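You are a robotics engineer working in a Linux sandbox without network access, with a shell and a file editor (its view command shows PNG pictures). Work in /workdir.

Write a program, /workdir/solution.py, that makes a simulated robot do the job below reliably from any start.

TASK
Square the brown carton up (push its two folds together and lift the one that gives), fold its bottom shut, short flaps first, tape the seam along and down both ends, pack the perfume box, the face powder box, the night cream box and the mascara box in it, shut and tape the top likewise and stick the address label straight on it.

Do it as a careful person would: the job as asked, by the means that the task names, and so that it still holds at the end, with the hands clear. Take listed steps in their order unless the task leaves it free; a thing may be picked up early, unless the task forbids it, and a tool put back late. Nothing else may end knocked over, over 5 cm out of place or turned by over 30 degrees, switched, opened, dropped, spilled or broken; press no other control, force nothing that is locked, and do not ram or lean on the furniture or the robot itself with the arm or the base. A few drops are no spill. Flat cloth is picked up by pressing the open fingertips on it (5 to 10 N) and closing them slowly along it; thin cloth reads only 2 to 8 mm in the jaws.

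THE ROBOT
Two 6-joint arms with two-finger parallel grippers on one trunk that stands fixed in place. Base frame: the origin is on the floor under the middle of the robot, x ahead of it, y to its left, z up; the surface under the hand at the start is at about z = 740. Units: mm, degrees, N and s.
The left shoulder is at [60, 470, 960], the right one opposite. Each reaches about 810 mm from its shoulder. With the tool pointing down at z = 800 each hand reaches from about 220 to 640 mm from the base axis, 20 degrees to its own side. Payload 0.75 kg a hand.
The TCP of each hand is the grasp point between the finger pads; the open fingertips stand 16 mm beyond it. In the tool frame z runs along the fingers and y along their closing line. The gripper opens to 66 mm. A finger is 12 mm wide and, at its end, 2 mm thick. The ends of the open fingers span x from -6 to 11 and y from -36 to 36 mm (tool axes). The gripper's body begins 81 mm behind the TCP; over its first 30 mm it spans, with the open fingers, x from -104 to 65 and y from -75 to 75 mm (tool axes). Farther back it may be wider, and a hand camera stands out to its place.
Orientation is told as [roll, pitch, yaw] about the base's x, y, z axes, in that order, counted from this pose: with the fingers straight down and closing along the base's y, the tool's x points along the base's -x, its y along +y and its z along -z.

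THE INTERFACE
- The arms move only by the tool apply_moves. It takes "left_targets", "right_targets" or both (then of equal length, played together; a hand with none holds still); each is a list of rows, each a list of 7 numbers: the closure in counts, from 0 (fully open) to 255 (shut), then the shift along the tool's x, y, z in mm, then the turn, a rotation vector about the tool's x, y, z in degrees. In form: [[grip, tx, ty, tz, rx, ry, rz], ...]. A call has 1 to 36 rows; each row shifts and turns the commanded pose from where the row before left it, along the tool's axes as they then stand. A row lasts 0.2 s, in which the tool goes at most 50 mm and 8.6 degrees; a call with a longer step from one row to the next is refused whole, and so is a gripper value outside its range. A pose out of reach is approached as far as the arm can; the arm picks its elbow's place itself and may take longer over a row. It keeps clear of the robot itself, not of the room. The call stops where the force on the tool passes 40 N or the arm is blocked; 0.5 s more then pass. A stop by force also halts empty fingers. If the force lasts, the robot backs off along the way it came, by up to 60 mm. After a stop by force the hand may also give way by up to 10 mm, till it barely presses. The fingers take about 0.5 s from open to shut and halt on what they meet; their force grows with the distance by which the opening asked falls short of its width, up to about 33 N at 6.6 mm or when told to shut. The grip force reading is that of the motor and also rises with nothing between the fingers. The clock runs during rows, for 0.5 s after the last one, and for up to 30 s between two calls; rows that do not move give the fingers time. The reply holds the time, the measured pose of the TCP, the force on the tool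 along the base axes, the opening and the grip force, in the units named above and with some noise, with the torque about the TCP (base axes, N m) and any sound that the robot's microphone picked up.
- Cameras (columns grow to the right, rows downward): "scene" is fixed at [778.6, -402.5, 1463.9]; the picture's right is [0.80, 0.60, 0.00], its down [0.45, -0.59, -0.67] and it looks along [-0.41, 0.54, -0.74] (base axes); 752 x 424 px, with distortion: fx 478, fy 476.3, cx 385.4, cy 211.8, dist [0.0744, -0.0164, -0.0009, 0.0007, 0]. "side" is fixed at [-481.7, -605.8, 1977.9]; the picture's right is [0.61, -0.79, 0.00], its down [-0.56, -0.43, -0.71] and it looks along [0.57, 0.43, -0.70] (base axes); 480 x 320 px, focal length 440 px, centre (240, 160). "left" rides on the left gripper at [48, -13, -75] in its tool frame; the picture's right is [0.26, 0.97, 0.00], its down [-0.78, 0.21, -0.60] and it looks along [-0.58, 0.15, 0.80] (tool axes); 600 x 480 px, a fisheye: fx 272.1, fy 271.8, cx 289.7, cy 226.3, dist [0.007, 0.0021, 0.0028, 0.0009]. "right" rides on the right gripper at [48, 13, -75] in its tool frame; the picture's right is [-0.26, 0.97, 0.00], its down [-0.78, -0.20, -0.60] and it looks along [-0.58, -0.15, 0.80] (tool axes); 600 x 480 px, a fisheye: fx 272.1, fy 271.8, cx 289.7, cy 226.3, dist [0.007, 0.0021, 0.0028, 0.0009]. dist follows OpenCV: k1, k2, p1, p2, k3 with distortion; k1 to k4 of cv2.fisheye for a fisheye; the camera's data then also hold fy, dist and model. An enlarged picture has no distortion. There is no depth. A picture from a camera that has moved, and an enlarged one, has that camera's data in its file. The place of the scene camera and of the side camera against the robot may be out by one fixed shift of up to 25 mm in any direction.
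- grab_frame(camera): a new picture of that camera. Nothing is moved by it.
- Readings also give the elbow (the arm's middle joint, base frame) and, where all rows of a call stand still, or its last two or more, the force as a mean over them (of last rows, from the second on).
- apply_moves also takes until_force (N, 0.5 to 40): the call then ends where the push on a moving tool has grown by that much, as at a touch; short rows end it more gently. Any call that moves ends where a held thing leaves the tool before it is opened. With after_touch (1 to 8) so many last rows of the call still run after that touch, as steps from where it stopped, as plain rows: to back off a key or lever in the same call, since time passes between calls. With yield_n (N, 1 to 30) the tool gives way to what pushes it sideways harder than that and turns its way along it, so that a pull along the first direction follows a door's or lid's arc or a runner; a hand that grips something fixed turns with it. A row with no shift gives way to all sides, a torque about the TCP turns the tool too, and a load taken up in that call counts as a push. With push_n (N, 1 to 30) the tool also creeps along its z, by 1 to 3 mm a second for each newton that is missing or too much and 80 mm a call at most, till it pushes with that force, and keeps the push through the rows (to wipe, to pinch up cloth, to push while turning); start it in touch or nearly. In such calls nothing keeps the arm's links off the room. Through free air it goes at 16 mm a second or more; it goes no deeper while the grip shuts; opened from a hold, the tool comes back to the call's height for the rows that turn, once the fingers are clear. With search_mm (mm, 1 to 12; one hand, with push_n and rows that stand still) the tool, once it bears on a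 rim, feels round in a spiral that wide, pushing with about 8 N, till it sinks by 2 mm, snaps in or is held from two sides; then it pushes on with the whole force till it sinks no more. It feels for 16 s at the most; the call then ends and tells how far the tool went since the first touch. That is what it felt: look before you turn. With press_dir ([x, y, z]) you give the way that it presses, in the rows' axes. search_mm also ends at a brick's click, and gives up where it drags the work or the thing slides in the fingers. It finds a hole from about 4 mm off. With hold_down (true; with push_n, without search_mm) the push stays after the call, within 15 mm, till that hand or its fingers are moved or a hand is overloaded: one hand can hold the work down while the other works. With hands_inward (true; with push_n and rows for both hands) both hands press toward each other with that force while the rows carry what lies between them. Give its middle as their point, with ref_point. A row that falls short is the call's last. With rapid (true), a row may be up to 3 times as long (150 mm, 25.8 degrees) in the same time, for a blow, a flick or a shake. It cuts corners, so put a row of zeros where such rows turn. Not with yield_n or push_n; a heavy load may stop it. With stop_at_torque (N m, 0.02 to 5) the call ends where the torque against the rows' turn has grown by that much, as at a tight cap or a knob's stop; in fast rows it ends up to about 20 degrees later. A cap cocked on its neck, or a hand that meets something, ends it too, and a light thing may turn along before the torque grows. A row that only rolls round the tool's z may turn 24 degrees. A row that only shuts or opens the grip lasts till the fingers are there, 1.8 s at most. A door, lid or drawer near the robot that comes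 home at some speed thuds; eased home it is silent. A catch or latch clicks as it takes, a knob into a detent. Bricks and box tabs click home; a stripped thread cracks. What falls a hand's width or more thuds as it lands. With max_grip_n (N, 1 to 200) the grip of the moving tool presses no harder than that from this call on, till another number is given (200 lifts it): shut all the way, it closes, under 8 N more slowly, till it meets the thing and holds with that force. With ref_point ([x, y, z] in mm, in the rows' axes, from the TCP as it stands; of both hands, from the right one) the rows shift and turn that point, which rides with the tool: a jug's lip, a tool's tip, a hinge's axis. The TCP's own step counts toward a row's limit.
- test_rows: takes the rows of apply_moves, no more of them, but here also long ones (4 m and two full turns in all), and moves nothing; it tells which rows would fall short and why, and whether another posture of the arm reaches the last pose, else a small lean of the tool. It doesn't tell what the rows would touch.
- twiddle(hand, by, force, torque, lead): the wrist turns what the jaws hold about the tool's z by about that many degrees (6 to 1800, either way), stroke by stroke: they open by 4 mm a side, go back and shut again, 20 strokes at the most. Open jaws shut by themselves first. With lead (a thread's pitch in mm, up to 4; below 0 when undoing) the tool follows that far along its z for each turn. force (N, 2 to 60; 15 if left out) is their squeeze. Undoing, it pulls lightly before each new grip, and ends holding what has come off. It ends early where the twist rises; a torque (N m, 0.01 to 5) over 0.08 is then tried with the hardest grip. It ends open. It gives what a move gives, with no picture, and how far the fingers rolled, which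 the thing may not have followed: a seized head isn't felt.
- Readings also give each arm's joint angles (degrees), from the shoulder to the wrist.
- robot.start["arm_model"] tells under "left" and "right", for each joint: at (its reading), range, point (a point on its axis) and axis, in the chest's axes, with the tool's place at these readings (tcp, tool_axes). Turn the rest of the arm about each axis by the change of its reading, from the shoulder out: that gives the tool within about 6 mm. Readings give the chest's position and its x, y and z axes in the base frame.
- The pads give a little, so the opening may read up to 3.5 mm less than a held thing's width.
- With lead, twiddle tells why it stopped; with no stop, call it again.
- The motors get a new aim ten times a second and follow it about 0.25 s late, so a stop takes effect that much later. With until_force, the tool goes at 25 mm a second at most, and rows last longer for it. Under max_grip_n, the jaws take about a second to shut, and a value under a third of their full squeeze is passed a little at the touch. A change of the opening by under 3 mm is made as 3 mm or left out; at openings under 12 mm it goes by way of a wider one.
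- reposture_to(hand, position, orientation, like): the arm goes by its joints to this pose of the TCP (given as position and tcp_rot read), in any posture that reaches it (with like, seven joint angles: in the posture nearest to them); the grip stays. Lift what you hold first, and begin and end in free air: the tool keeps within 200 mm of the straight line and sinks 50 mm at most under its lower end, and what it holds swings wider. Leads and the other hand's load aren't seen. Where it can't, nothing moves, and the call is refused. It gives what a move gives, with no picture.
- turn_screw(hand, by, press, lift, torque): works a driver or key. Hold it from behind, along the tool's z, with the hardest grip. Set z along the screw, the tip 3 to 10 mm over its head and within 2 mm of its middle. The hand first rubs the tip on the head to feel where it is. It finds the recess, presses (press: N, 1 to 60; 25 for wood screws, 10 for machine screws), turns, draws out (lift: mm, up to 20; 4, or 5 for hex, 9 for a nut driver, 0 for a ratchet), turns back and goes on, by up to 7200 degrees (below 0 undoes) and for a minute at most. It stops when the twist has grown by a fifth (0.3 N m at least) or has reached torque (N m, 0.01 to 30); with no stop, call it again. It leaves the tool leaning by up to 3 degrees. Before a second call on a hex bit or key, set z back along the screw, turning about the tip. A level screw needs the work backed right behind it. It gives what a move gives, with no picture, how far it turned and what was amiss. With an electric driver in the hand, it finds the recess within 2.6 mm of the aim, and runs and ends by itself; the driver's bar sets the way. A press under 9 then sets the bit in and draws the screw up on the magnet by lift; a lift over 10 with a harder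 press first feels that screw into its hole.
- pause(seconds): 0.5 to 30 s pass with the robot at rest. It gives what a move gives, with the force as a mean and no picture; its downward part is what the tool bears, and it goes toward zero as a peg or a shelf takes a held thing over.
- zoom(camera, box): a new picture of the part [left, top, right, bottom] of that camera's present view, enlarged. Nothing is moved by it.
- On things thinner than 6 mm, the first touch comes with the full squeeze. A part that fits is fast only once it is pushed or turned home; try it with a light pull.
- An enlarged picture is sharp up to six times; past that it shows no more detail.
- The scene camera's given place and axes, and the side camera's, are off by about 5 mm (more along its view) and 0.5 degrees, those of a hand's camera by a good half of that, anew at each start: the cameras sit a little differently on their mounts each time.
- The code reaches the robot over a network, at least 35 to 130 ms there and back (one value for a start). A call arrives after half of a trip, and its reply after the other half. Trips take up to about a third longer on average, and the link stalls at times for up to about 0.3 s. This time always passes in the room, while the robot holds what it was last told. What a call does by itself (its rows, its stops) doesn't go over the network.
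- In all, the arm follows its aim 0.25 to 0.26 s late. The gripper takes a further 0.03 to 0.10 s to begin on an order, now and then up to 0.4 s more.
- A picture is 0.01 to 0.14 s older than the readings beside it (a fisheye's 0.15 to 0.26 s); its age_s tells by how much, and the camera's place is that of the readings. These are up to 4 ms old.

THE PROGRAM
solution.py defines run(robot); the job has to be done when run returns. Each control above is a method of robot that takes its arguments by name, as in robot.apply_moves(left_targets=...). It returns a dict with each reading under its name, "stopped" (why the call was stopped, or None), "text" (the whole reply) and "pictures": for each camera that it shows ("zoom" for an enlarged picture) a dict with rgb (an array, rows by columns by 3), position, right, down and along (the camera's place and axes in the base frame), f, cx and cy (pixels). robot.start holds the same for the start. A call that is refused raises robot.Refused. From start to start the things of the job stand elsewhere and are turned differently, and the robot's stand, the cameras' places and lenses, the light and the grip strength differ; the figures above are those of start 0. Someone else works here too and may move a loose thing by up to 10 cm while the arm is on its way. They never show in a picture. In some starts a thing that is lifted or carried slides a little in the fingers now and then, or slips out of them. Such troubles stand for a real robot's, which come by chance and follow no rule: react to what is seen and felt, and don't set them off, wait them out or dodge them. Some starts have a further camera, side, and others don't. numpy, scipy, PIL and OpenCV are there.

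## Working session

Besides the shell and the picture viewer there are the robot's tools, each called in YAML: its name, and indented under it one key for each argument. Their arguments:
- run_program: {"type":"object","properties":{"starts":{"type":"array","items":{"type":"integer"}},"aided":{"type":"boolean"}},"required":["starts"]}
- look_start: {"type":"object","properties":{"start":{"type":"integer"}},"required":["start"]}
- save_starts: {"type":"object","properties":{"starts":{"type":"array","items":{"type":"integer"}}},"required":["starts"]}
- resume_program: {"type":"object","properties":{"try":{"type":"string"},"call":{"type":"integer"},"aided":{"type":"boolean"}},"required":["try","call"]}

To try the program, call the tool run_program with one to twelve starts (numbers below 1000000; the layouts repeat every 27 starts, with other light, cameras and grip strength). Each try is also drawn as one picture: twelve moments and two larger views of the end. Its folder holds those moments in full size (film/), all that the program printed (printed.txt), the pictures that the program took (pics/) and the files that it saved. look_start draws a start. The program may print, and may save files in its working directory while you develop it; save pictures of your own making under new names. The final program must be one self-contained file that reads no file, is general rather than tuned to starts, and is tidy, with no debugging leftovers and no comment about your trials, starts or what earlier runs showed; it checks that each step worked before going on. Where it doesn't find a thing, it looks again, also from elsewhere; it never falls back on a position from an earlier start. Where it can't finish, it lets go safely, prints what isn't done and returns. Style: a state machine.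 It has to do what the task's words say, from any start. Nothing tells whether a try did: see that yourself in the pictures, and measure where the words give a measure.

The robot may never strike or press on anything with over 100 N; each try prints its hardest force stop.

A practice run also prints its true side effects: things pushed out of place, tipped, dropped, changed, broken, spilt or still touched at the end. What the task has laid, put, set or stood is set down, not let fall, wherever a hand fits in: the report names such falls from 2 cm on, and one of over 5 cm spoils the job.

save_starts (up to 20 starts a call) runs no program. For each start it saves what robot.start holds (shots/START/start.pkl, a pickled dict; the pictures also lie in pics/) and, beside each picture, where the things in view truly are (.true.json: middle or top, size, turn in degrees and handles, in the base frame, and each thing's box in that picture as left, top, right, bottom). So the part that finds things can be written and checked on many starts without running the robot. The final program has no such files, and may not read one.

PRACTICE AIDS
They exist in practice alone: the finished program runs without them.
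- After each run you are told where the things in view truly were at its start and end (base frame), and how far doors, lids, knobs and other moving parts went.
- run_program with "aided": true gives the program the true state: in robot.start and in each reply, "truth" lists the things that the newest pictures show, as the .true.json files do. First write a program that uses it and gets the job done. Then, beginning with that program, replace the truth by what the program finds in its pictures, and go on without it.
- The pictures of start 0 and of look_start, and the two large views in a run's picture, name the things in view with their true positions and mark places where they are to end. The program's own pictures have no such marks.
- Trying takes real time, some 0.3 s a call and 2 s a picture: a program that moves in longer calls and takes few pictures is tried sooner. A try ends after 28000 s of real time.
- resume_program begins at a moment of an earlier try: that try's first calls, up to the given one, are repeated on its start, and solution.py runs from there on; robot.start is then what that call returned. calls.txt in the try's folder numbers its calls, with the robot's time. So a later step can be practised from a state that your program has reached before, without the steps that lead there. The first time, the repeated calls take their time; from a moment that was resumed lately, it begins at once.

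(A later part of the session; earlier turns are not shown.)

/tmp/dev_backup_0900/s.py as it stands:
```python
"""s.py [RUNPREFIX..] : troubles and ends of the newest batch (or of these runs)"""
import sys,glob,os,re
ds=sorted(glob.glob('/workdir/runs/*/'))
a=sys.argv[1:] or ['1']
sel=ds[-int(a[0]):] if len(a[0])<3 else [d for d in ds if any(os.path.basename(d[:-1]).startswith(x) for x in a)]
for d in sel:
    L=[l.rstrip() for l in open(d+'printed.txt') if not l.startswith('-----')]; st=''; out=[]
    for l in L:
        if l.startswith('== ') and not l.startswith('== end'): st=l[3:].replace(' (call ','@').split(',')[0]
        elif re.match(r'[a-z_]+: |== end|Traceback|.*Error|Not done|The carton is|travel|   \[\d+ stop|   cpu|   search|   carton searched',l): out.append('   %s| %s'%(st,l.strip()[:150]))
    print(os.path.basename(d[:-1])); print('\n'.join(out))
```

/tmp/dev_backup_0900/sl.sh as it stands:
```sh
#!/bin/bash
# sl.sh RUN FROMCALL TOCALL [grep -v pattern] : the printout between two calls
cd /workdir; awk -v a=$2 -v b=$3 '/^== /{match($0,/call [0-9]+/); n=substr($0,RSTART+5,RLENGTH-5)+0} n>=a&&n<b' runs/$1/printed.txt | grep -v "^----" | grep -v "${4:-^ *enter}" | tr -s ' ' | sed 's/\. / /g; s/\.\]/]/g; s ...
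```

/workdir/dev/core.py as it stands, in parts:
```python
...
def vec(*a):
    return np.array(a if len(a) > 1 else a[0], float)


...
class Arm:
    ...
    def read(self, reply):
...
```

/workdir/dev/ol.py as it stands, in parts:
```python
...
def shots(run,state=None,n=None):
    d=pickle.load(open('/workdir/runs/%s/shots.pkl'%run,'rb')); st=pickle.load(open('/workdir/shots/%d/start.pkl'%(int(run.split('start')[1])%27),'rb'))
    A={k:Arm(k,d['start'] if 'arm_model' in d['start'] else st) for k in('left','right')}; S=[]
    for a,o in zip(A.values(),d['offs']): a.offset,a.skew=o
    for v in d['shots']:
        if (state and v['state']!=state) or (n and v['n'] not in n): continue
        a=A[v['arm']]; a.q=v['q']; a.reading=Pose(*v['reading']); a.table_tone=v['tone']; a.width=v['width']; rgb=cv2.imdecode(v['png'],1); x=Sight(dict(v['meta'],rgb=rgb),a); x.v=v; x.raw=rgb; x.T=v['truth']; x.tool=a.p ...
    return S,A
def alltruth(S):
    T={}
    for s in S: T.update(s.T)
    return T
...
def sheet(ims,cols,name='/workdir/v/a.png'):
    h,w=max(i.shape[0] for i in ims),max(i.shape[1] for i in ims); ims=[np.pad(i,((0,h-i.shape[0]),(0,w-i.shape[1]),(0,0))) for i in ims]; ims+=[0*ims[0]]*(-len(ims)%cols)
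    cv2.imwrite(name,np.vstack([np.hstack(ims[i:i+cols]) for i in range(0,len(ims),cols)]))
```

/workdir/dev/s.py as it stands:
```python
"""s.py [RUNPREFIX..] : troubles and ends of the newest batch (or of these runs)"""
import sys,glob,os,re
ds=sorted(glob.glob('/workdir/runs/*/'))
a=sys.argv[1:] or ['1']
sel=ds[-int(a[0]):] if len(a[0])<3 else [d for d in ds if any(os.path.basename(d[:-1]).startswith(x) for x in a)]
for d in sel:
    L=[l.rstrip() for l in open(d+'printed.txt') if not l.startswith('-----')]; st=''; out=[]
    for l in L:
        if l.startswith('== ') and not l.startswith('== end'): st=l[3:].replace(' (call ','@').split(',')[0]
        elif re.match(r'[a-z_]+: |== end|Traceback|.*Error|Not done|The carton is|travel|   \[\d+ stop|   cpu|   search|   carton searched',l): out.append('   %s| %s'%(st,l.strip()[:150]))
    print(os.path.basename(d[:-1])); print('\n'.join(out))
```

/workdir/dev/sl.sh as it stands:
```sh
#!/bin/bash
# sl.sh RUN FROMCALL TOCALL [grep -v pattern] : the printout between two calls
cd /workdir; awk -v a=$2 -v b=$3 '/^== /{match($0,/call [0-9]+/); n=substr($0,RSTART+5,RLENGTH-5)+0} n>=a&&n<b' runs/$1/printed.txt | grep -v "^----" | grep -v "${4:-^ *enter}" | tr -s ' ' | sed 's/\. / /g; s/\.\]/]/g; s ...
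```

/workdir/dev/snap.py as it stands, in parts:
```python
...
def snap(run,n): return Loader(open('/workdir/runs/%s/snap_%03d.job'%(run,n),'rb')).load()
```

run_program:
  starts: [129,132,133,134,113]
  aided: true

```text
start 129: the program ran to its end; ended at 1960 s after 1166 calls; force stops 0; side effects: none; picture: runs/125_start129/film.png
truly, at the start (base frame, mm): perfume box middle [391.0, 385.0, 757.0], turned 95.0 degrees; brown carton inside top [440.0, 165.0, 813.0], turned -107.0 degrees; face powder box middle [528.0, -145.0, 752.0], turned -176.0 degrees; night cream box middle [612.0, 295.0, 758.0], turned 13.0 degrees; mascara box middle [480.0, -269.0, 751.0], turned 157.0 degrees; address label middle [587.0, -147.0, 815.0], turned -101.0 degrees; brown carton right bottom flap middle [355.0, 13.0, 744.0], turned to -0.0 degrees (shut 90.0, open 0.0); brown carton back bottom flap middle [360.0, 43.0, 751.0], turned to 0.0 degrees (shut 90.0, open 0.0); brown carton right wall middle [429.0, -10.0, 744.0], turned to 2.0 degrees (shut 90.0, open 0.0); brown carton back wall middle [438.0, 19.0, 751.0], turned to 178.0 degrees (shut 90.0, open 0.0); brown carton left bottom flap middle [413.0, 204.0, 748.0], turned to 0.0 degrees (shut 90.0, open 0.0); brown carton right top flap middle [503.0, -32.0, 744.0], turned to -0.0 degrees (shut 90.0, open 0.0); brown carton front bottom flap middle [400.0, 177.0, 742.0], turned to 0.0 degrees (shut 90.0, open 0.0); brown carton back top flap middle [515.0, -4.0, 751.0], turned to 0.0 degrees (shut 90.0, open 0.0); brown carton left wall middle [487.0, 182.0, 748.0], turned to 2.0 degrees (shut 90.0, open 0.0); brown carton left top flap middle [561.0, 159.0, 748.0], turned to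 0.0 degrees (shut 90.0, open 0.0)
truly, at the end (base frame, mm): brown carton middle [376.0, 154.0, 787.0], turned 22.0 degrees; address label middle [411.0, 57.0, 835.0], turned -67.0 degrees; purple sponge pack middle [405.0, -360.0, 785.0], turned -90.0 degrees; hook rack sign middle [445.0, -575.0, 766.0], turned -90.0 degrees; notched bar middle [380.0, -575.0, 749.0], turned -90.0 degrees; pink sponge pack middle [505.0, -360.0, 785.0], turned -90.0 degrees; hook rack base middle [565.0, -575.0, 751.0], turned -90.0 degrees; orange sponge pack middle [605.0, -360.0, 785.0], turned -90.0 degrees
truly, parts that move: brown carton right bottom flap turns from 90 (shut) to 0 (open) degrees: -0 at the start, -0 to 99.8 on the way, 89.7 at the end; brown carton back bottom flap turns from 90 (shut) to 0 (open) degrees: 0 at the start, -1.5 to 90.3 on the way, 90 at the end; brown carton right wall turns from 90 (shut) to 0 (open) degrees: 2 at the start, 2 to 135 on the way, 89.7 at the end; brown carton back wall turns from 90 (shut) to 0 (open) degrees: 178 at the start, 45 to 178 on the way, 90.3 at the end; brown carton left bottom flap turns from 90 (shut) to 0 (open) degrees: 0 at the start, 0 to 93.3 on the way, 89.6 at the end; brown carton right top flap turns from 90 (shut) to 0 (open) degrees: -0 at the start, -0.8 to 92.5 on the way, 89.9 at the end; brown carton front bottom flap turns from 90 (shut) to 0 (open) degrees: 0 at the start, -1.5 to 90.3 on the way, 90 at the end; brown carton back top flap turns from 90 (shut) to 0 (open) degrees: 0 at the start, -82.7 to 90.3 on the way, 90.2 at the end
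2. 52. 48. 14. 87. 63.] 164
== press_label (call 1137, 1915 s)
== check_label (call 1149, 1929 s)
   label on lid [-4.4  0.6  0.7] 0.99
  L end w 5.9 ('in tool', array([ 70. , 527.1, 288.6]), 'on carton', array([ -9.2, -36.6,  47.6]), 'yaw -89.9', 'tilt', 0, [60.0, 40.0, 0.0], [835.0, 835.0]) dev [-3.  0.  4.] [2.8 0.4 1.1]
== finish (call 1165, 1959 s)
== end at done (call 1166, 1960 s) 0 to do
---------------------------------------------------------------------------------------------------------------------------------------------------------------------------------------------------------------------------------------------------------------------------------------------------------------------------------------------------------------------------------------------------------------------------------------------------------------------------------------------------------------------------------------------------------------------------------------------------------------------------------------------------------------------------------------------------------------------------------------------------------------------------------------------------------------------------------------------------------------------------------------------------------------------------------------------------------------------------------------------------------------------------------------------------------------------------------------------------------------------------------------------------------------------------------------------------------------------------------------------------------------------------------------------------------------------------------------------------------------------------------------------------------------------------------------------------------------------------------------------------------------------------------------------------------------------------------------------------------------------------------------------------------------------------------------------------------------------------------------------------------------------------------------------------------------------------------------------------------------------------------------------------------------------------------------------------------------------------------------------------------------------------------------------------------------------------------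---------------------------------------------------------------------------------------------------

start 132: the program ran to its end; ended at 841 s after 471 calls; force stops 1, the hardest at 40 N; side effects: pc carton back bottom is still touched; pc carton front bottom is still touched; picture: runs/125_start132/film.png
truly, at the start (base frame, mm): perfume box middle [330.0, 301.0, 757.0], turned -179.0 degrees; brown carton inside top [448.0, 107.0, 813.0], turned -115.0 degrees; face powder box middle [401.0, -224.0, 752.0], turned -21.0 degrees; night cream box middle [552.0, 250.0, 758.0], turned -74.0 degrees; mascara box middle [350.0, -346.0, 751.0], turned -81.0 degrees; address label middle [532.0, -281.0, 815.0], turned -73.0 degrees; brown carton right bottom flap middle [340.0, -30.0, 744.0], turned to -0.0 degrees (shut 90.0, open 0.0); brown carton right wall middle [410.0, -63.0, 744.0], turned to 2.0 degrees (shut 90.0, open 0.0); brown carton back bottom flap middle [350.0, -1.0, 751.0], turned to 0.0 degrees (shut 90.0, open 0.0); brown carton back wall middle [423.0, -36.0, 751.0], turned to 178.0 degrees (shut 90.0, open 0.0); brown carton right top flap middle [480.0, -97.0, 744.0], turned to -0.0 degrees (shut 90.0, open 0.0); brown carton back top flap middle [496.0, -71.0, 751.0], turned to 0.0 degrees (shut 90.0, open 0.0); brown carton front bottom flap middle [410.0, 125.0, 742.0], turned to 0.0 degrees (shut 90.0, open 0.0); brown carton left bottom flap middle [426.0, 151.0, 748.0], turned to 0.0 degrees (shut 90.0, open 0.0); purple sponge pack middle [355.0, -410.0, 785.0], turned -90.0 degrees; label feeder middle [592.0, -263.0, 777.0], turned -73.0 degrees
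truly, at the end (base frame, mm): brown carton middle [364.0, 174.0, 856.0], turned -158.0 degrees; perfume box middle [330.0, 301.0, 757.0], turned -179.0 degrees; brown carton inside top [391.0, 107.0, 896.0], turned -158.0 degrees; face powder box middle [424.0, 367.0, 752.0], turned 114.0 degrees; night cream box middle [316.0, 456.0, 758.0], turned -94.0 degrees; mascara box middle [435.0, 543.0, 751.0], turned 141.0 degrees; address label middle [532.0, -281.0, 815.0], turned -73.0 degrees; brown carton left bottom flap middle [451.0, 131.0, 898.0], turned to 90.0 degrees (shut 90.0, open 0.0); brown carton front bottom flap middle [377.0, 140.0, 902.0], turned to 90.3 degrees (shut 90.0, open 0.0); brown carton back bottom flap middle [402.0, 73.0, 902.0], turned to 90.3 degrees (shut 90.0, open 0.0); brown carton left wall middle [485.0, 144.0, 856.0], turned to 89.2 degrees (shut 90.0, open 0.0); brown carton back wall middle [416.0, 39.0, 856.0], turned to 90.8 degrees (shut 90.0, open 0.0); brown carton right bottom flap middle [328.0, 82.0, 898.0], turned to 90.0 degrees (shut 90.0, open 0.0); brown carton left top flap middle [485.0, 144.0, 779.0], turned to 0.0 degrees (shut 90.0, open 0.0); brown carton right wall middle [295.0, 69.0, 856.0], turned to 89.2 degrees (shut 90.0, open 0.0); brown carton front top flap middle [364.0, 173.0, 775.0], turned to 1.2 degrees (shut 90.0, open 0.0)
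truly, parts that move: brown carton right bottom flap turns from 90 (shut) to 0 (open) degrees: -0 at the start, -0.1 to 97.9 on the way, 90 at the end; brown carton right wall turns from 90 (shut) to 0 (open) degrees: 2 at the start, 2 to 135 on the way, 89.2 at the end; brown carton back bottom flap turns from 90 (shut) to 0 (open) degrees: 0 at the start, -1.6 to 90.3 on the way, 90.3 at the end; brown carton back wall turns from 90 (shut) to 0 (open) degrees: 178 at the start, 45 to 178 on the way, 90.8 at the end; brown carton right top flap turns from 90 (shut) to 0 (open) degrees: -0 at the start, -0 to -0 on the way, -0 at the end; brown carton back top flap turns from 90 (shut) to 0 (open) degrees: 0 at the start, 0 to 2.3 on the way, 2.3 at the end; brown carton front bottom flap turns from 90 (shut) to 0 (open) degrees: 0 at the start, -1.5 to 90.3 on the way, 90.3 at the end; brown carton left bottom flap turns from 90 (shut) to 0 (open) degrees: 0 at the start, 0 to 91.8 on the way, 90 at the end
466, 838 s)
take_gun: the left arm has no posture for its way
  T  [390. 107. 856.] hd 21.4 up -1.00 bb=90 bw=91 fb=90 ft=1 lb=90 lt=0 lw=89 rb=90 rw=89
== back_off (call 468, 839 s)
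== take_gun (call 469, 840 s)
take_gun: the left arm has no posture for its way
  T  [390. 107. 856.] hd 21.4 up -1.00 bb=90 bw=91 fb=90 ft=1 lb=90 lt=0 lw=89 rb=90 rw=89
== end at back_off (call 471, 841 s) 7 to do
------------------------------------------------------------------------------------------------------------------------------------------------------------------------------------------------------------------------------------------------------------------------------------------------------------------------------------------------------------------------------------------------------------------------------------------------------------------------------------------------------------------------------------------------------------------------------------------------------------------------------------------------------------------------------------------------------------------------------------------------------------------------------------------------------------------------------------------------------------------------------------------------------------------------------------------------------------------------------------------------------------------------------------------------------------------------------------------------------------------------------------------------------------------------------------------------------------------------------------------------------------------------------------------------------------------------------------------------------------------------------------------------------------------------------------------------------------------------------------------------------------------------------------------------------------------------------------------------------------------------------------------------------------------------------------------------------------------------------------------------------------------------------------------------------------------------------------------------------------------------------------------------------------------------------------------------------------------------------------------------------------------------------------------------------------------------------------------------------------------------------------------------------------------------------------

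start 133: the program ran to its end; ended at 2020 s after 1194 calls; force stops 0; side effects: none; picture: runs/125_start133/film.png
truly, at the start (base frame, mm): brown carton middle [395.0, 105.0, 742.0], turned -90.0 degrees; perfume box middle [305.0, 270.0, 757.0], turned -90.0 degrees; brown carton inside top [355.0, 105.0, 813.0], turned -90.0 degrees; face powder box middle [548.0, -7.0, 752.0], turned 174.0 degrees; night cream box middle [411.0, 296.0, 758.0], turned 25.0 degrees; mascara box middle [359.0, -289.0, 751.0], turned -42.0 degrees; address label middle [513.0, -240.0, 815.0], turned -90.0 degrees; brown carton left wall middle [395.0, 135.0, 748.0], turned to 2.0 degrees (shut 90.0, open 0.0); brown carton left bottom flap middle [318.0, 135.0, 748.0], turned to 0.0 degrees (shut 90.0, open 0.0); brown carton front bottom flap middle [314.0, 105.0, 742.0], turned to 0.0 degrees (shut 90.0, open 0.0); brown carton left top flap middle [472.0, 135.0, 748.0], turned to 0.0 degrees (shut 90.0, open 0.0); brown carton front top flap middle [476.0, 105.0, 742.0], turned to 0.0 degrees (shut 90.0, open 0.0); brown carton right bottom flap middle [318.0, -65.0, 744.0], turned to -0.0 degrees (shut 90.0, open 0.0); brown carton back bottom flap middle [314.0, -35.0, 751.0], turned to 0.0 degrees (shut 90.0, open 0.0); brown carton back wall middle [395.0, -35.0, 751.0], turned to 178.0 degrees (shut 90.0, open 0.0); red tape gun middle [423.0, 410.0, 769.0], turned 0.0 degrees
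truly, at the end (base frame, mm): brown carton middle [356.0, 173.0, 787.0], turned 24.0 degrees; address label middle [398.0, 75.0, 835.0], turned -65.0 degrees; pink sponge pack middle [405.0, -410.0, 785.0], turned -90.0 degrees; purple sponge pack middle [305.0, -410.0, 785.0], turned -90.0 degrees; red tape gun middle [426.0, 411.0, 769.0], turned 3.0 degrees; orange sponge pack middle [505.0, -410.0, 785.0], turned -90.0 degrees; hook rack sign middle [345.0, -625.0, 766.0], turned -90.0 degrees; hook rack base middle [465.0, -625.0, 751.0], turned -90.0 degrees; notched bar middle [280.0, -625.0, 749.0], turned -90.0 degrees; brown carton front top flap middle [371.0, 140.0, 833.0], turned to 90.1 degrees (shut 90.0, open 0.0)
truly, parts that move: brown carton left wall turns from 90 (shut) to 0 (open) degrees: 2 at the start, 2 to 135 on the way, 89.7 at the end; brown carton left bottom flap turns from 90 (shut) to 0 (open) degrees: 0 at the start, 0 to 91.5 on the way, 89.7 at the end; brown carton front bottom flap turns from 90 (shut) to 0 (open) degrees: 0 at the start, -1.5 to 90.3 on the way, 90 at the end; brown carton left top flap turns from 90 (shut) to 0 (open) degrees: 0 at the start, 0 to 95.1 on the way, 89.9 at the end; brown carton front top flap turns from 90 (shut) to 0 (open) degrees: 0 at the start, -84.8 to 90.3 on the way, 90.1 at the end; brown carton right bottom flap turns from 90 (shut) to 0 (open) degrees: -0 at the start, -1.4 to 104.9 on the way, 89.7 at the end; brown carton back bottom flap turns from 90 (shut) to 0 (open) degrees: 0 at the start, -1.5 to 90.3 on the way, 90 at the end; brown carton back wall turns from 90 (shut) to 0 (open) degrees: 178 at the start, 45 to 178 on the way, 90.3 at the end
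47. 59. 14. 81. 63.] 146
== press_label (call 1169, 1980 s)
== check_label (call 1178, 1992 s)
   label on lid [-1.7  0.4  0.4] 0.99
  L end w 6.1 ('in tool', array([ 76.4, 545.9, 278.9]), 'on carton', array([ -3.9, -32.1,  47.6]), 'yaw -88.6', 'tilt', 0, [60.0, 40.0, 0.0], [835.0, 835.0]) dev [ 0. -1. -4.] [-0.9  0.4  1.2]
== finish (call 1193, 2019 s)
== end at done (call 1194, 2020 s) 0 to do
---------------------------------------------------------------------------------------------------------------------------------------------------------------------------------------------------------------------------------------------------------------------------------------------------------------------------------------------------------------------------------------------------------------------------------------------------------------------------------------------------------------------------------------------------------------------------------------------------------------------------------------------------------------------------------------------------------------------------------------------------------------------------------------------------------------------------------------------------------------------------------------------------------------------------------------------------------------------------------------------------------------------------------------------------------------------------------------------------------------------------------------------------------------------------------------------------------------------------------------------------------------------------------------------------------------------------------------------------------------------------------------------------------------------------------------------------------------------------------------------------------------------------------------------------------------------------------------------------------------------------------------------------------------------------------------------------------------------------------------------------------------------------------------------------------------------------------------------------------------------------------------------------------------------------------------------------------------------------------------------------------------------------------------------------------------------------------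---------------------------------------------------------------------------------------------------

start 134: the program ran to its end; ended at 1923 s after 1207 calls; force stops 0; side effects: pc label is still touched; picture: runs/125_start134/film.png
truly, at the start (base frame, mm): brown carton middle [453.0, 70.0, 742.0], turned -83.0 degrees; perfume box middle [461.0, 262.0, 757.0], turned -96.0 degrees; brown carton inside top [413.0, 66.0, 813.0], turned -83.0 degrees; face powder box middle [498.0, -229.0, 752.0], turned 112.0 degrees; night cream box middle [604.0, 256.0, 758.0], turned 77.0 degrees; mascara box middle [531.0, -327.0, 751.0], turned 47.0 degrees; address label middle [684.0, -270.0, 815.0], turned -99.0 degrees; brown carton left wall middle [449.0, 100.0, 748.0], turned to 2.0 degrees (shut 90.0, open 0.0); brown carton left top flap middle [526.0, 109.0, 748.0], turned to 0.0 degrees (shut 90.0, open 0.0); brown carton left bottom flap middle [372.0, 91.0, 748.0], turned to 0.0 degrees (shut 90.0, open 0.0); brown carton front top flap middle [534.0, 80.0, 742.0], turned to 0.0 degrees (shut 90.0, open 0.0); brown carton back bottom flap middle [388.0, -78.0, 751.0], turned to 0.0 degrees (shut 90.0, open 0.0); brown carton front bottom flap middle [372.0, 61.0, 742.0], turned to 0.0 degrees (shut 90.0, open 0.0); brown carton back wall middle [469.0, -69.0, 751.0], turned to 178.0 degrees (shut 90.0, open 0.0); purple sponge pack middle [455.0, -410.0, 785.0], turned -90.0 degrees; brown carton back top flap middle [550.0, -59.0, 751.0], turned to 0.0 degrees (shut 90.0, open 0.0)
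truly, at the end (base frame, mm): brown carton middle [392.0, 153.0, 787.0], turned 26.0 degrees; address label middle [440.0, 58.0, 840.0], turned -63.0 degrees; brown carton back top flap middle [440.0, 56.0, 833.0], turned to 90.2 degrees (shut 90.0, open 0.0); brown carton left top flap middle [364.0, 60.0, 829.0], turned to 89.9 degrees (shut 90.0, open 0.0); brown carton front top flap middle [407.0, 121.0, 833.0], turned to 90.2 degrees (shut 90.0, open 0.0); brown carton back wall middle [455.0, 24.0, 787.0], turned to 90.6 degrees (shut 90.0, open 0.0); brown carton right top flap middle [483.0, 117.0, 829.0], turned to 89.9 degrees (shut 90.0, open 0.0); brown carton left wall middle [332.0, 44.0, 787.0], turned to 89.4 degrees (shut 90.0, open 0.0); brown carton right wall middle [515.0, 132.0, 787.0], turned to 89.4 degrees (shut 90.0, open 0.0); carton leaflet middle [852.0, 118.0, 873.0], turned -77.0 degrees; red tape gun middle [621.0, 447.0, 769.0], turned 7.0 degrees
truly, parts that move: brown carton left wall turns from 90 (shut) to 0 (open) degrees: 2 at the start, 2 to 135 on the way, 89.4 at the end; brown carton left top flap turns from 90 (shut) to 0 (open) degrees: 0 at the start, -0.5 to 100.5 on the way, 89.9 at the end; brown carton left bottom flap turns from 90 (shut) to 0 (open) degrees: 0 at the start, 0 to 94 on the way, 89.7 at the end; brown carton front top flap turns from 90 (shut) to 0 (open) degrees: 0 at the start, -84.9 to 90.3 on the way, 90.2 at the end; brown carton back bottom flap turns from 90 (shut) to 0 (open) degrees: 0 at the start, -1.8 to 90.3 on the way, 90 at the end; brown carton front bottom flap turns from 90 (shut) to 0 (open) degrees: 0 at the start, -1.5 to 90.3 on the way, 90 at the end; brown carton back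 wall turns from 90 (shut) to 0 (open) degrees: 178 at the start, 45 to 178 on the way, 90.6 at the end; brown carton back top flap turns from 90 (shut) to 0 (open) degrees: 0 at the start, -83.6 to 90.3 on the way, 90.2 at the end
, 1899 s)
== take_label (call 1188, 1900 s)
== lay_label (call 1189, 1901 s)
   enter right 0 [ 67.  38.  86. -89.  36.  20.] [ 70.  37.  96. -98.  40.  35.] 65
   label in hand [-0.1 -0.6  0.1  0.5 -0.6 -0.2] 0.89
lay_label: the left arm has no posture for its way
  T  [424.  88. 787.] hd 25.9 up 1.00 bb=90 bt=90 bw=91 ft=90 lt=90 lw=89 rt=90 rw=89
== end at back_off (call 1207, 1922 s) 1 to do
-----------------------------------------------------------------------------------------------------------------------------------------------------------------------------------------------------------------------------------------------------------------------------------------------------------------------------------------------------------------------------------------------------------------------------------------------------------------------------------------------------------------------------------------------------------------------------------------------------------------------------------------------------------------------------------------------------------------------------------------------------------------------------------------------------------------------------------------------------------------------------------------------------------------------------------------------------------------------------------------------------------------------------------------------------------------------------------------------------------------------------------------------------------------------------------------------------------------------------------------------------------------------------------------------------------------------------------------------------------------------------------------------------------------------------------------------------------------------------------------------------------------------------------------------------------------------------------------------------------------------------------------------------------------------------------------------------------------------------------------------------------------------------------------------------------------------------------------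-------------------------------------------------------------------------------------------------------------------------------------------------------------------------------------------------------------------------------------------------------------------------------------------------------------------------------------------

start 113: the program ran to its end; ended at 2160 s after 1292 calls; force stops 0; side effects: none; picture: runs/125_start113/film.png
truly, at the start (base frame, mm): brown carton middle [338.0, 12.0, 742.0], turned -67.0 degrees; perfume box middle [298.0, 293.0, 757.0], turned 179.0 degrees; brown carton inside top [301.0, -4.0, 813.0], turned -67.0 degrees; face powder box middle [318.0, -303.0, 752.0], turned 164.0 degrees; night cream box middle [384.0, 250.0, 758.0], turned 120.0 degrees; mascara box middle [550.0, 5.0, 751.0], turned -106.0 degrees; address label middle [456.0, -315.0, 815.0], turned -64.0 degrees; brown carton left wall middle [326.0, 39.0, 748.0], turned to 2.0 degrees (shut 90.0, open 0.0); brown carton left top flap middle [398.0, 69.0, 748.0], turned to 0.0 degrees (shut 90.0, open 0.0); brown carton front top flap middle [413.0, 43.0, 742.0], turned to 0.0 degrees (shut 90.0, open 0.0); brown carton left bottom flap middle [255.0, 10.0, 748.0], turned to 0.0 degrees (shut 90.0, open 0.0); brown carton front bottom flap middle [263.0, -20.0, 742.0], turned to 0.0 degrees (shut 90.0, open 0.0); brown carton back bottom flap middle [316.0, -149.0, 751.0], turned to 0.0 degrees (shut 90.0, open 0.0); brown carton back wall middle [391.0, -118.0, 751.0], turned to 178.0 degrees (shut 90.0, open 0.0); brown carton back top flap middle [467.0, -86.0, 751.0], turned to 0.0 degrees (shut 90.0, open 0.0); label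 feeder middle [513.0, -287.0, 777.0], turned -64.0 degrees
truly, at the end (base frame, mm): brown carton middle [354.0, 196.0, 787.0], turned 26.0 degrees; address label middle [402.0, 102.0, 835.0], turned -64.0 degrees; pink sponge pack middle [405.0, -410.0, 785.0], turned -90.0 degrees; purple sponge pack middle [305.0, -410.0, 785.0], turned -90.0 degrees; red tape gun middle [460.0, 443.0, 769.0], turned 7.0 degrees; orange sponge pack middle [505.0, -410.0, 785.0], turned -90.0 degrees; hook rack sign middle [345.0, -625.0, 766.0], turned -90.0 degrees; label feeder middle [513.0, -287.0, 777.0], turned -65.0 degrees; hook rack base middle [465.0, -625.0, 751.0], turned -90.0 degrees; notched bar middle [280.0, -625.0, 749.0], turned -90.0 degrees; brown carton front top flap middle [370.0, 164.0, 833.0], turned to 90.2 degrees (shut 90.0, open 0.0); brown carton right top flap middle [448.0, 161.0, 829.0], turned to 89.9 degrees (shut 90.0, open 0.0)
truly, parts that move: brown carton left wall turns from 90 (shut) to 0 (open) degrees: 2 at the start, 2 to 135 on the way, 88 at the end; brown carton left top flap turns from 90 (shut) to 0 (open) degrees: 0 at the start, 0 to 99.9 on the way, 89.9 at the end; brown carton front top flap turns from 90 (shut) to 0 (open) degrees: 0 at the start, -86.3 to 90.4 on the way, 90.2 at the end; brown carton left bottom flap turns from 90 (shut) to 0 (open) degrees: 0 at the start, 0 to 94.2 on the way, 89.7 at the end; brown carton front bottom flap turns from 90 (shut) to 0 (open) degrees: 0 at the start, -1.5 to 90.3 on the way, 90 at the end; brown carton back bottom flap turns from 90 (shut) to 0 (open) degrees: 0 at the start, -2.8 to 90.3 on the way, 90 at the end; brown carton back wall turns from 90 (shut) to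 0 (open) degrees: 178 at the start, 45 to 178 on the way, 92 at the end; brown carton back top flap turns from 90 (shut) to 0 (open) degrees: 0 at the start, -80.1 to 90.3 on the way, 90.2 at the end
. 67. 14. 77. 63.] 142
== press_label (call 1261, 2108 s)
== check_label (call 1272, 2121 s)
   label on lid [-2.5  0.8 -0.4] 0.93
  L end w 6.2 ('in tool', array([ 80.9, 570.3, 283.5]), 'on carton', array([  1.4, -31.6,  47.6]), 'yaw -90.4', 'tilt', 0, [60.0, 40.0, 0.0], [835.0, 835.0]) dev [ 0.  0. -0.] [2.8 0.3 1.7] snap
== finish (call 1291, 2159 s)
== end at done (call 1292, 2160 s) 0 to do
------------------------------------------------------------------------------------------------------------------------------------------------------------------------------------------------------------------------------------------------------------------------------------------------------------------------------------------------------------------------------------------------------------------------------------------------------------------------------------------------------------------------------------------------------------------------------------------------------------------------------------------------------------------------------------------------------------------------------------------------------------------------------------------------------------------------------------------------------------------------------------------------------------------------------------------------------------------------------------------------------------------------------------------------------------------------------------------------------------------------------------------------------------------------------------------------------------------------------------------------------------------------------------------------------------------------------------------------------------------------------------------------------------------------------------------------------------------------------------------------------------------------------------------------------------------------------------------------------------------------------------------------------------------------------------------------------------------------------------------------------------------------------------------------------------------------------------------------------------------------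------------------------------------------------------------------------------------------------------------------------------------------------------------------------------------------------------------------------------------------------------------------------------------------------------------
```

```bash
cd /workdir; python3 dev/s.py 125; for s in 132 134; do head -14 runs/125_start$s/printed.txt | cut -c1-140; done; ls -la runs/125_*/shots.pkl; sed -n 252,310p dev/p_5ways.py
```

```text
125_start113
   find_things@85| cpu 16
   clear@86| clear: the perfume box is not in the left hand
   search_box@99| search perfume box [284. 218.  92.] 0.68 [283. 221.  83.] 0.34 [0. 0. 0.] 0.00 [278. 216.  73.] 0.32
   start_tape@476| start_tape: the tape has not caught
   finish@1291| == end at done (call 1292, 2160 s) 0 to do
125_start129
   clear@148| clear: the mascara box is not in the right hand
   search_box@164| search mascara box [ 529. -241.   72.] 0.91 [ 528. -241.   72.] 0.91 [ 616. -399.   21.] 0.31 [ 613. -402.   51.] 0.18
   finish@1165| == end at done (call 1166, 1960 s) 0 to do
125_start132
   clear@145| clear: no room for the right hand
   search_box@150| search mascara box [ 348. -350.    8.] 0.88 [ 348. -350.    8.] 0.88 [0. 0. 0.] 0.00 [0. 0. 0.] 0.00
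   clear@161| [166 stop: stopped in row 4 (right hand): the force on the tool passed its limit ]
   clear@161| clear: stopped in row 4 (right hand): the force on the tool passed its limit at 40 N (the readings are from after the stop); the commanded pose is now
   search_box@172| search mascara box [ 348. -350.    8.] 0.89 [ 348. -350.    8.] 0.88 [ 474. -476.   31.] 0.08 [ 472. -475.   30.] 0.09
   take_gun@460| take_gun: the left arm has no posture for its way
   take_gun@463| take_gun: the left arm has no posture for its way
   take_gun@466| take_gun: the left arm has no posture for its way
   take_gun@469| take_gun: the left arm has no posture for its way
   take_gun@469| == end at back_off (call 471, 841 s) 7 to do
125_start133
   search_box@134| search face powder box [520. -15.  73.] 0.66 [520. -19. 123.] 0.23 [517. -15.  84.] 0.68 [516. -27.  81.] 0.58
   finish@1193| == end at done (call 1194, 2020 s) 0 to do
125_start134
   lay_label@1130| lay_label: the left arm has no posture for its way
   lay_label@1151| lay_label: the left arm has no posture for its way
   lay_label@1171| lay_label: the left arm has no posture for its way
   lay_label@1189| lay_label: the left arm has no posture for its way
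   lay_label@1189| == end at back_off (call 1207, 1922 s) 1 to do
== survey (call 0, 0 s)
flat [457.   20.9 -26. ] 0.8547486033519553
== find_things (call 87, 150 s)
tape gun [482.  435.9 -20.9] 0.79
label [ 533.5 -287.6  196.7] 0.6
perfume box [336.4 296.5  91.2] 0.95
night cream box [558.1 242.6  15.5] 0.97
face powder box [ 403.  -229.2   68.3] 0.87
mascara box [ 350.7 -350.4    9.2] 0.84
   best [385. 105.  24.] [58. 29. 11. 24. 12.] clutter
   best [510.  45. -10.] [143.  21. 128.  15.  15.] feeder
   best [400.  75.  18.] [18. 21. 50.] feeder
   drag way [510.  45. -10.] 10
== clear (call 88, 158 s)
== survey (call 0, 0 s)
flat [456.7  -1.6   6.4] 0.7831325301204819
== find_things (call 87, 148 s)
tape gun [527.1 420.9   4.4] 0.84
label [ 679.6 -273.9  171.9] 0.73
perfume box [457.4 260.5 173.6] 0.93
night cream box [600.4 252.8  76.1] 0.95
face powder box [ 492.6 -232.    21.8] 0.89
mascara box [ 525.2 -330.   135.8] 0.72
   best [415.  90.  26.] [ 8.  5. 11. 20.  1.] clutter
   best [490.  45.   0.] [ 43.  25. 166.  15.  15.] deck
   best [480.  60.   6.] [18. 20. 83.] gun
   drag way [490.  45.   0.] 10
== clear (call 88, 156 s)
-rw-r--r-- 1 agent agent 71213607 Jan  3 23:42 runs/125_start113/shots.pkl
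-rw-r--r-- 1 agent agent 80365003 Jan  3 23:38 runs/125_start129/shots.pkl
-rw-r--r-- 1 agent agent 24974511 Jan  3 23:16 runs/125_start132/shots.pkl
-rw-r--r-- 1 agent agent 67582645 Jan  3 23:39 runs/125_start133/shots.pkl
-rw-r--r-- 1 agent agent 72548584 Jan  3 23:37 runs/125_start134/shots.pkl
    key[:3] for key in AGAINST_THE_END + UP_THE_END + ONTO_THE_LID + ALONG_THE_SEAM + OVER_THE_EDGE + CUTTING]


def tipping(share):
    """The carton's middle, from where it stood on its flaps to where it lies on its far end."""
    return Pose((0, 0, np.interp(share, (0, 0.25, 0.75, 1), (ON_FLAPS, 160, 160, LENGTH / 2 + CARD))),
                rot(np.interp(share, (0.15, 0.85), (0, 90)) * EY))


def righting(share):
    """The middle of the carton, now with its open end up, from where it lay on one end to where it stands."""
    return Pose((0, 0, np.interp(share, (0, 0.2, 0.6, 0.8, 1), (LENGTH / 2 + CARD, 130, 125, 75, ON_BOTTOM + 2))),
                rot(np.interp(share, (0.15, 0.85), (-90, 0)) * EY))


def righting_grip(angle=0.0, lean=45.0):
    """The left hand on the flap by which it sets the carton on its bottom."""
    return flap_grip(LEFT, angle, -55, lean, 54) @ Pose(R=rot(180 * EZ))


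def spreading(angle, off=0.0):
    """The right hand, shut, inside the right flap."""
    point = on_flap(RIGHT, angle, 0, 52, -CARD - 3 - off)
    return touch(point, leaning(15, 42))


SPREAD, WIDE = -75.0, -37.0      # the long flaps are bent out this far, and spring back to here
FLOOR = 2 * CARD - ON_BOTTOM
PACKING = {"perfume box": (-34, 0, 14), "face powder box": (45, 14, 0), "night cream box": (45, 14, 0), "mascara box": (-34, 0, 14)}
"""Where along the seam each box's pile is; the hand's lean and its shift along the box."""


def packing_grip(box, turn=0.0):
    _, lean, shift = PACKING[box.name]
    return box_grip(box, lean, turn, shift)


LABEL_PLACE = Pose((0, -FLAP / 2, LID), rot(180 * EZ))      # in the carton's frame


def label_grip(lean, azimuth=0.0, roll=1, height=0.0):
    """The right hand with the label's free edge between its fingertips, in the label's frame."""
    return touch((9, 0, height), leaning(180 + azimuth, 90 - lean), roll * rot(azimuth * EZ) @ EY)


def labelling(grip):
    """The right hand as it comes down with the label in this grip, lays its far edge on and slides off it."""
    hands = [LABEL_PLACE @ grip.turned(-27 * EY, 9 * EX).shifted(height * EZ) for height in (60, 28, 5)]
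    return hands + [hands[-1].back(50)]


def on_label(along, height=0.0):
    """The left hand with both fingertips on the label."""
    return LABEL_PLACE @ touch((along, 0, height), leaning(0, 15), EZ)
```

```bash
cd /workdir; cat dev/snap.py | head -20; W=170 dev/sl.sh 125_start132 140 215; sed -n 1,75p dev/p_5ways.py; sed -n 1,84p dev/p_2room.py
```

```text
"""offline: job=snap('118_start39',447); for n,state in snaps(run)"""
exec(open('/workdir/dev/ol.py').read())
class _D:
    class Refused(Exception): pass
DEV=_D()
Sight.__setstate__=lambda s,v:None
class Loader(pickle.Unpickler):
    def persistent_load(s,k): return globals()[k]
def snaps(run): return [pickle.load(open(f,'rb'))[0:3:2] for f in sorted(glob.glob('/workdir/runs/%s/snap_*.key'%run),key=lambda f:int(f.split('_')[-1][:-4]))]
def snap(run,n): return Loader(open('/workdir/runs/%s/snap_%03d.job'%(run,n),'rb')).load()
== clear (call 145, 241 s)
clear: no room for the right hand
 T [0 0 0] hd 0.0 up 1.00 
== back_off (call 149, 245 s)
== search_box (call 150, 246 s)
 search mascara box [348 -350 8] 0.88 [348 -350 8] 0.88 [0 0 0] 0.00 [0 0 0] 0.00
== clear (call 161, 263 s)
 box mascara box [0.4 0.3 -0 ] 0.96
 [166 stop: stopped in row 4 (right hand): the force on the tool passed its limit ]
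clear: stopped in row 4 (right hand): the force on the tool passed its limit at 40 N (the readings are from after the stop); the commanded pose is now the measured one
 T [479 5 779] hd 30.9 up -0.72 bt=0 rt=0 rw=2
== back_off (call 170, 272 s)
== search_box (call 172, 275 s)
 search mascara box [348 -350 8] 0.89 [348 -350 8] 0.88 [474 -476 31] 0.08 [472 -475 30] 0.09
== clear (call 184, 294 s)
 box mascara box [0.3 0.1 -0.7] 0.96
== clear (call 200, 318 s)
 box mascara box [2 -4.6 0.8] 0.93
 best [445 540 50.3] [132 164 31 23 27 15] gun


# ---------------------------------------------------------------- the hands' ways

TIP, CORNER = vec(4, 0, 16), vec(-1, 0, 16)      # of the fingertips, in the tool's frame
OPEN, SHUT = 0, 255
RIGHT, FAR, LEFT, NEAR = ALL_FLAPS = range(4)
ON_FLAPS, ON_BOTTOM = 116.0, 47.4      # height of the carton's middle as it stands on the one or the other
LID = LONG_HINGE + CARD      # from the middle up to the face of the shut flaps


def leaning(azimuth, lean):
    """The direction downward that leans so far toward an azimuth."""
    return rot(azimuth * EZ) @ vec(sind(lean), 0, -cosd(lean))


def touch(point, z, x=-EZ, tip=TIP):
    """The tool with its fingertip at a point and its fingers along z."""
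    return Pose(point, tool_axes(z, x)) @ Pose(-vec(tip))


def stepped(keys, n):
    """Rows of numbers that go from key to key, in n steps each."""
    return [vec(a) + (vec(b) - vec(a)) * (i + 1) / n for a, b in zip(keys, keys[1:]) for i in range(n)]


BOX_LEANS = 0, 15, 28, 36, 42, 48


def box_grip(box, lean, turn=0.0, shift=None):
    """The tool's pose on a box, in the frame of its foot; fingers that lean toward its x take a long box by its near end."""
    shift = -np.ptp(box.size[:2]) * min(lean / 60, 0.52) if shift is None else shift
    hand = Pose((shift, 0, box.size[2] / 2 + 4), rot(-lean * EY) @ TOOL_DOWN) @ Pose((-4, 0, -10))
    return Pose(R=rot(turn * EZ)) @ hand


def nudging(arm, box, side, turn, swing):
    """Shut fingers that turn a box by pushing on the end of one of its four sides, in the frame of its foot, and where that leaves it."""
    along, out = np.roll(box.size[:2], side) / 2
    end, heading = np.sign(turn) * (along - 8), bearing(arm, box.place) + swing
    pivot = -(along ** 2 + out ** 2) / 3.5 / end * EX
    hands = []
    for angle in np.linspace(0, turn, 5):
        frame = box.foot @ Pose(R=rot(90 * side * EZ)) @ Pose().turned(angle * EZ, pivot)
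        behind = max(-frame.R[:, 1] @ rot(heading * EZ) @ EX, 0)      # there the finger's back meets the upper edge
        point = frame @ vec(end, -out - (4 + 11 * behind if angle else 12), box.size[2] - 10)
        lean = np.interp(distance(arm, point), (600, 680, 700, 725), (10, 32, 40, 49))
        hands.append(box.foot.inv() @ touch(point, leaning(heading, lean)))
    return from_above(hands[0], 45) + hands[1:] + [hands[-1].shifted(30 * EZ)], box.at((*frame.p[:2], box.place[2] + 0.8 * turn))


def distance(arm, point):
    """How far a point is from the arm's shoulder, seen from above."""
    return np.linalg.norm(point[:2] - arm.points[1][:2])


def bearing(arm, point):
    """The direction from the arm's shoulder to a point."""
    return np.degrees(np.arctan2(point[1] - arm.points[1][1], point[0] - arm.points[1][0]))


def from_above(pose, height=60.0):
    return [pose.shifted(height * EZ), pose]


def off_the_table(hand):
    """The hand's pose, raised if its fingertips would press on the table."""
    return hand.shifted(max(TABLE - swept([hand], 20)[:, 2].min(), 0) * EZ)


def head_on(pose, *backs):
    return [pose.back(d) for d in backs] + [pose]


def drag_offset(arm, start, end):


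# ---------------------------------------------------------------- keeping clear

def shell(x0, x1, y0, y1, z0, z1, pitch=22.0):
    """Points all over the faces of a block, as balls of no size."""
    axes = [np.linspace(a, b, int(np.ceil((b - a) / pitch)) + 1) for a, b in ((x0, x1), (y0, y1), (z0, z1))]
    grid = np.stack(np.meshgrid(*axes, indexing="ij"), -1).reshape(-1, 3)
    grid = grid[((grid == grid.min(0)) | (grid == grid.max(0))).any(1)]
    return np.c_[grid, np.zeros(len(grid))]


PALM = np.vstack([shell(-24, 28, -75, 75, -111, -77), shell(20, 68, -28, 28, -98, -72),
                  shell(-104, -44, -22, 22, -152, -105), shell(-44, -20, -22, 22, -105, -85),
                  [[0, 0, -135, 32], [0, 0, -165, 32], [0, 0, -200, 38]]])


def fingers(width):
    """Balls along the edges of both fingers at this opening."""
    balls = []
    for t in np.linspace(0, 1, 5):
        for x in (-1 - 24 * t, 10 + 20 * t):
            for y in (width / 2, width / 2 + 2 + 26 * t):
                balls += [[x, y, 16 - 76 * t, 0], [x, -y, 16 - 76 * t, 0]]
    return vec(balls)


class Block:
    """A box in the room: its middle pose and its size."""

    def __init__(self, pose, size):
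        self.pose, self.size = pose, vec(size)

    def distance(self, points):
        d = np.abs((points - self.pose.p) @ self.pose.R) - self.size / 2
        return np.linalg.norm(np.maximum(d, 0), axis=-1) + np.minimum(d.max(-1), 0)


class Group:
    """Blocks taken as one thing."""

    def __init__(self, blocks):
        self.blocks = blocks

    def distance(self, points):
        return np.min([block.distance(points) for block in self.blocks], 0)


def placed(pose, balls):
    return np.c_[pose @ balls[:, :3], balls[:, 3]]


def balls_of(blocks):
    return np.vstack([placed(b.pose, shell(*np.outer(b.size, (-0.5, 0.5)).ravel())) for b in blocks])


def swept(poses, width=0.0):
    """Balls of the hand at all these poses."""
    hand = np.vstack([PALM, fingers(width)])
    return np.vstack([placed(pose, hand) for pose in poses])


def thinned(balls, pitch=12.0):
    return balls[np.unique(np.round(balls / pitch), axis=0, return_index=True)[1]]


def gap(thing, balls):
    return (thing.distance(balls[:, :3]) - balls[:, 3]).min()


PARK = vec(0, -20, 100, 0, 80, 0)      # joint angles at which an arm is out of the way


class Room:
    """What the arms have to keep clear of, and ways round it."""

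    def __init__(self, rig):
        self.rig = rig
        self.blocks = {"table": Block(Pose((700, 0, TABLE - 50)), (1000, 3000, 100)),
                       "deck": Block(Pose((-122, 0, 738)), (600, 3000, 200))}
        self.carried = {arm: np.zeros((0, 4)) for arm in rig.arms}
        self.leeway = 4      # by so much a hand may cut into the padding round things
        self.random = np.random.default_rng(0)
```

```bash
cd /workdir; awk '/== clear \(call 145/,/== clear \(call 200/' runs/125_start132/printed.txt | grep -v "^==" | cut -c1-150; sed -n 160,170p runs/125_start132/calls.txt | cut -c1-200; cat > /tmp/a.py <<'E'
exec(open('/workdir/dev/snap.py').read())
S,A=shots('125_start132',n=range(160,190)); print([s.v['n'] for s in S])
T=alltruth(S)
for k in T:
    if not k.startswith('c '): print(k,vec(T[k]['centre']).round(),T[k].get('yaw'),T[k].get('size'))
sheet([s.raw[...,::-1] for s in S[:1]+S[2:3]],2)
E
python3 /tmp/a.py
```

```text
   enter right 0 [ 22.   6. 125.   0.  49.  13.] [ 22.  21. 128.   0.  32.  13.] -5
clear: no room for the right hand
  T  [0. 0. 0.] hd 0.0 up 1.00 
   search mascara box [ 348. -350.    8.] 0.88 [ 348. -350.    8.] 0.88 [0. 0. 0.] 0.00 [0. 0. 0.] 0.00
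   enter right 0 [ 22.   6. 125.   0.  49.  15.] [ 22.  20. 128.   0.  31.  15.] -4
   box mascara box [ 0.4  0.3 -0. ] 0.96
   [166 stop: stopped in row 4 (right hand): the force on the tool passed its limit ]
clear: stopped in row 4 (right hand): the force on the tool passed its limit at 40 N (the readings are from after the stop); the commanded pose is now
  T  [479.   5. 779.] hd 30.9 up -0.72 bt=0 rt=0 rw=2
   search mascara box [ 348. -350.    8.] 0.89 [ 348. -350.    8.] 0.88 [ 474. -476.   31.] 0.08 [ 472. -475.   30.] 0.09
   enter right 0 [ 22.   6. 125.   0.  49.  14.] [ 22.  20. 128.   0.  31.  14.] -4
   box mascara box [ 0.3  0.1 -0.7] 0.96
   enter right 0 [ 56.  38.  79.  -0.  63. -34.] [ 56.  43.  80.  -0.  57. -34.] 88
160 261.1 s apply_moves
161 262.9 s pause
162 265.8 s apply_moves
163 266.8 s pause
164 266.9 s grab_frame
165 268.2 s apply_moves
166 269.7 s apply_moves
167 271.1 s pause
168 272.1 s pause
169 272.1 s grab_frame
170 272.2 s grab_frame
[164, 176, 179, 182, 187]
c [483.  90. 742.] -116.0 [200.0, 91.0, 4.0]
perfume box [330. 301. 757.] -179.0 [46.0, 80.0, 34.0]
face powder box [424. 367. 752.] 114.0 [54.0, 54.0, 24.0]
night cream box [316. 456. 758.] -94.0 [50.0, 50.0, 36.0]
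mascara box [ 350. -346.  751.] -81.0 [24.0, 85.0, 22.0]
address label [ 532. -281.  815.] -73.0 [60.0, 40.0, 0.0]
purple sponge pack [ 356. -423.  785.] -86.0 [44.0, 30.0, 90.0]
pink sponge pack [ 455. -410.  785.] -90.0 [44.0, 30.0, 90.0]
orange sponge pack [ 555. -410.  785.] -90.0 [44.0, 30.0, 90.0]
label feeder [ 592. -263.  777.] -73.0 [120.0, 118.0, 75.0]
hook rack sign [ 395. -625.  766.] -90.0 [268.0, 17.0, 52.0]
notched bar [ 330. -625.  749.] -90.0 [268.0, 17.0, 18.0]
hook rack base [ 515. -625.  751.] -90.0 [290.0, 120.0, 22.0]
saddle hook [ 406. -825.  771.] -90.0 [16.0, 71.0, 22.0]
```

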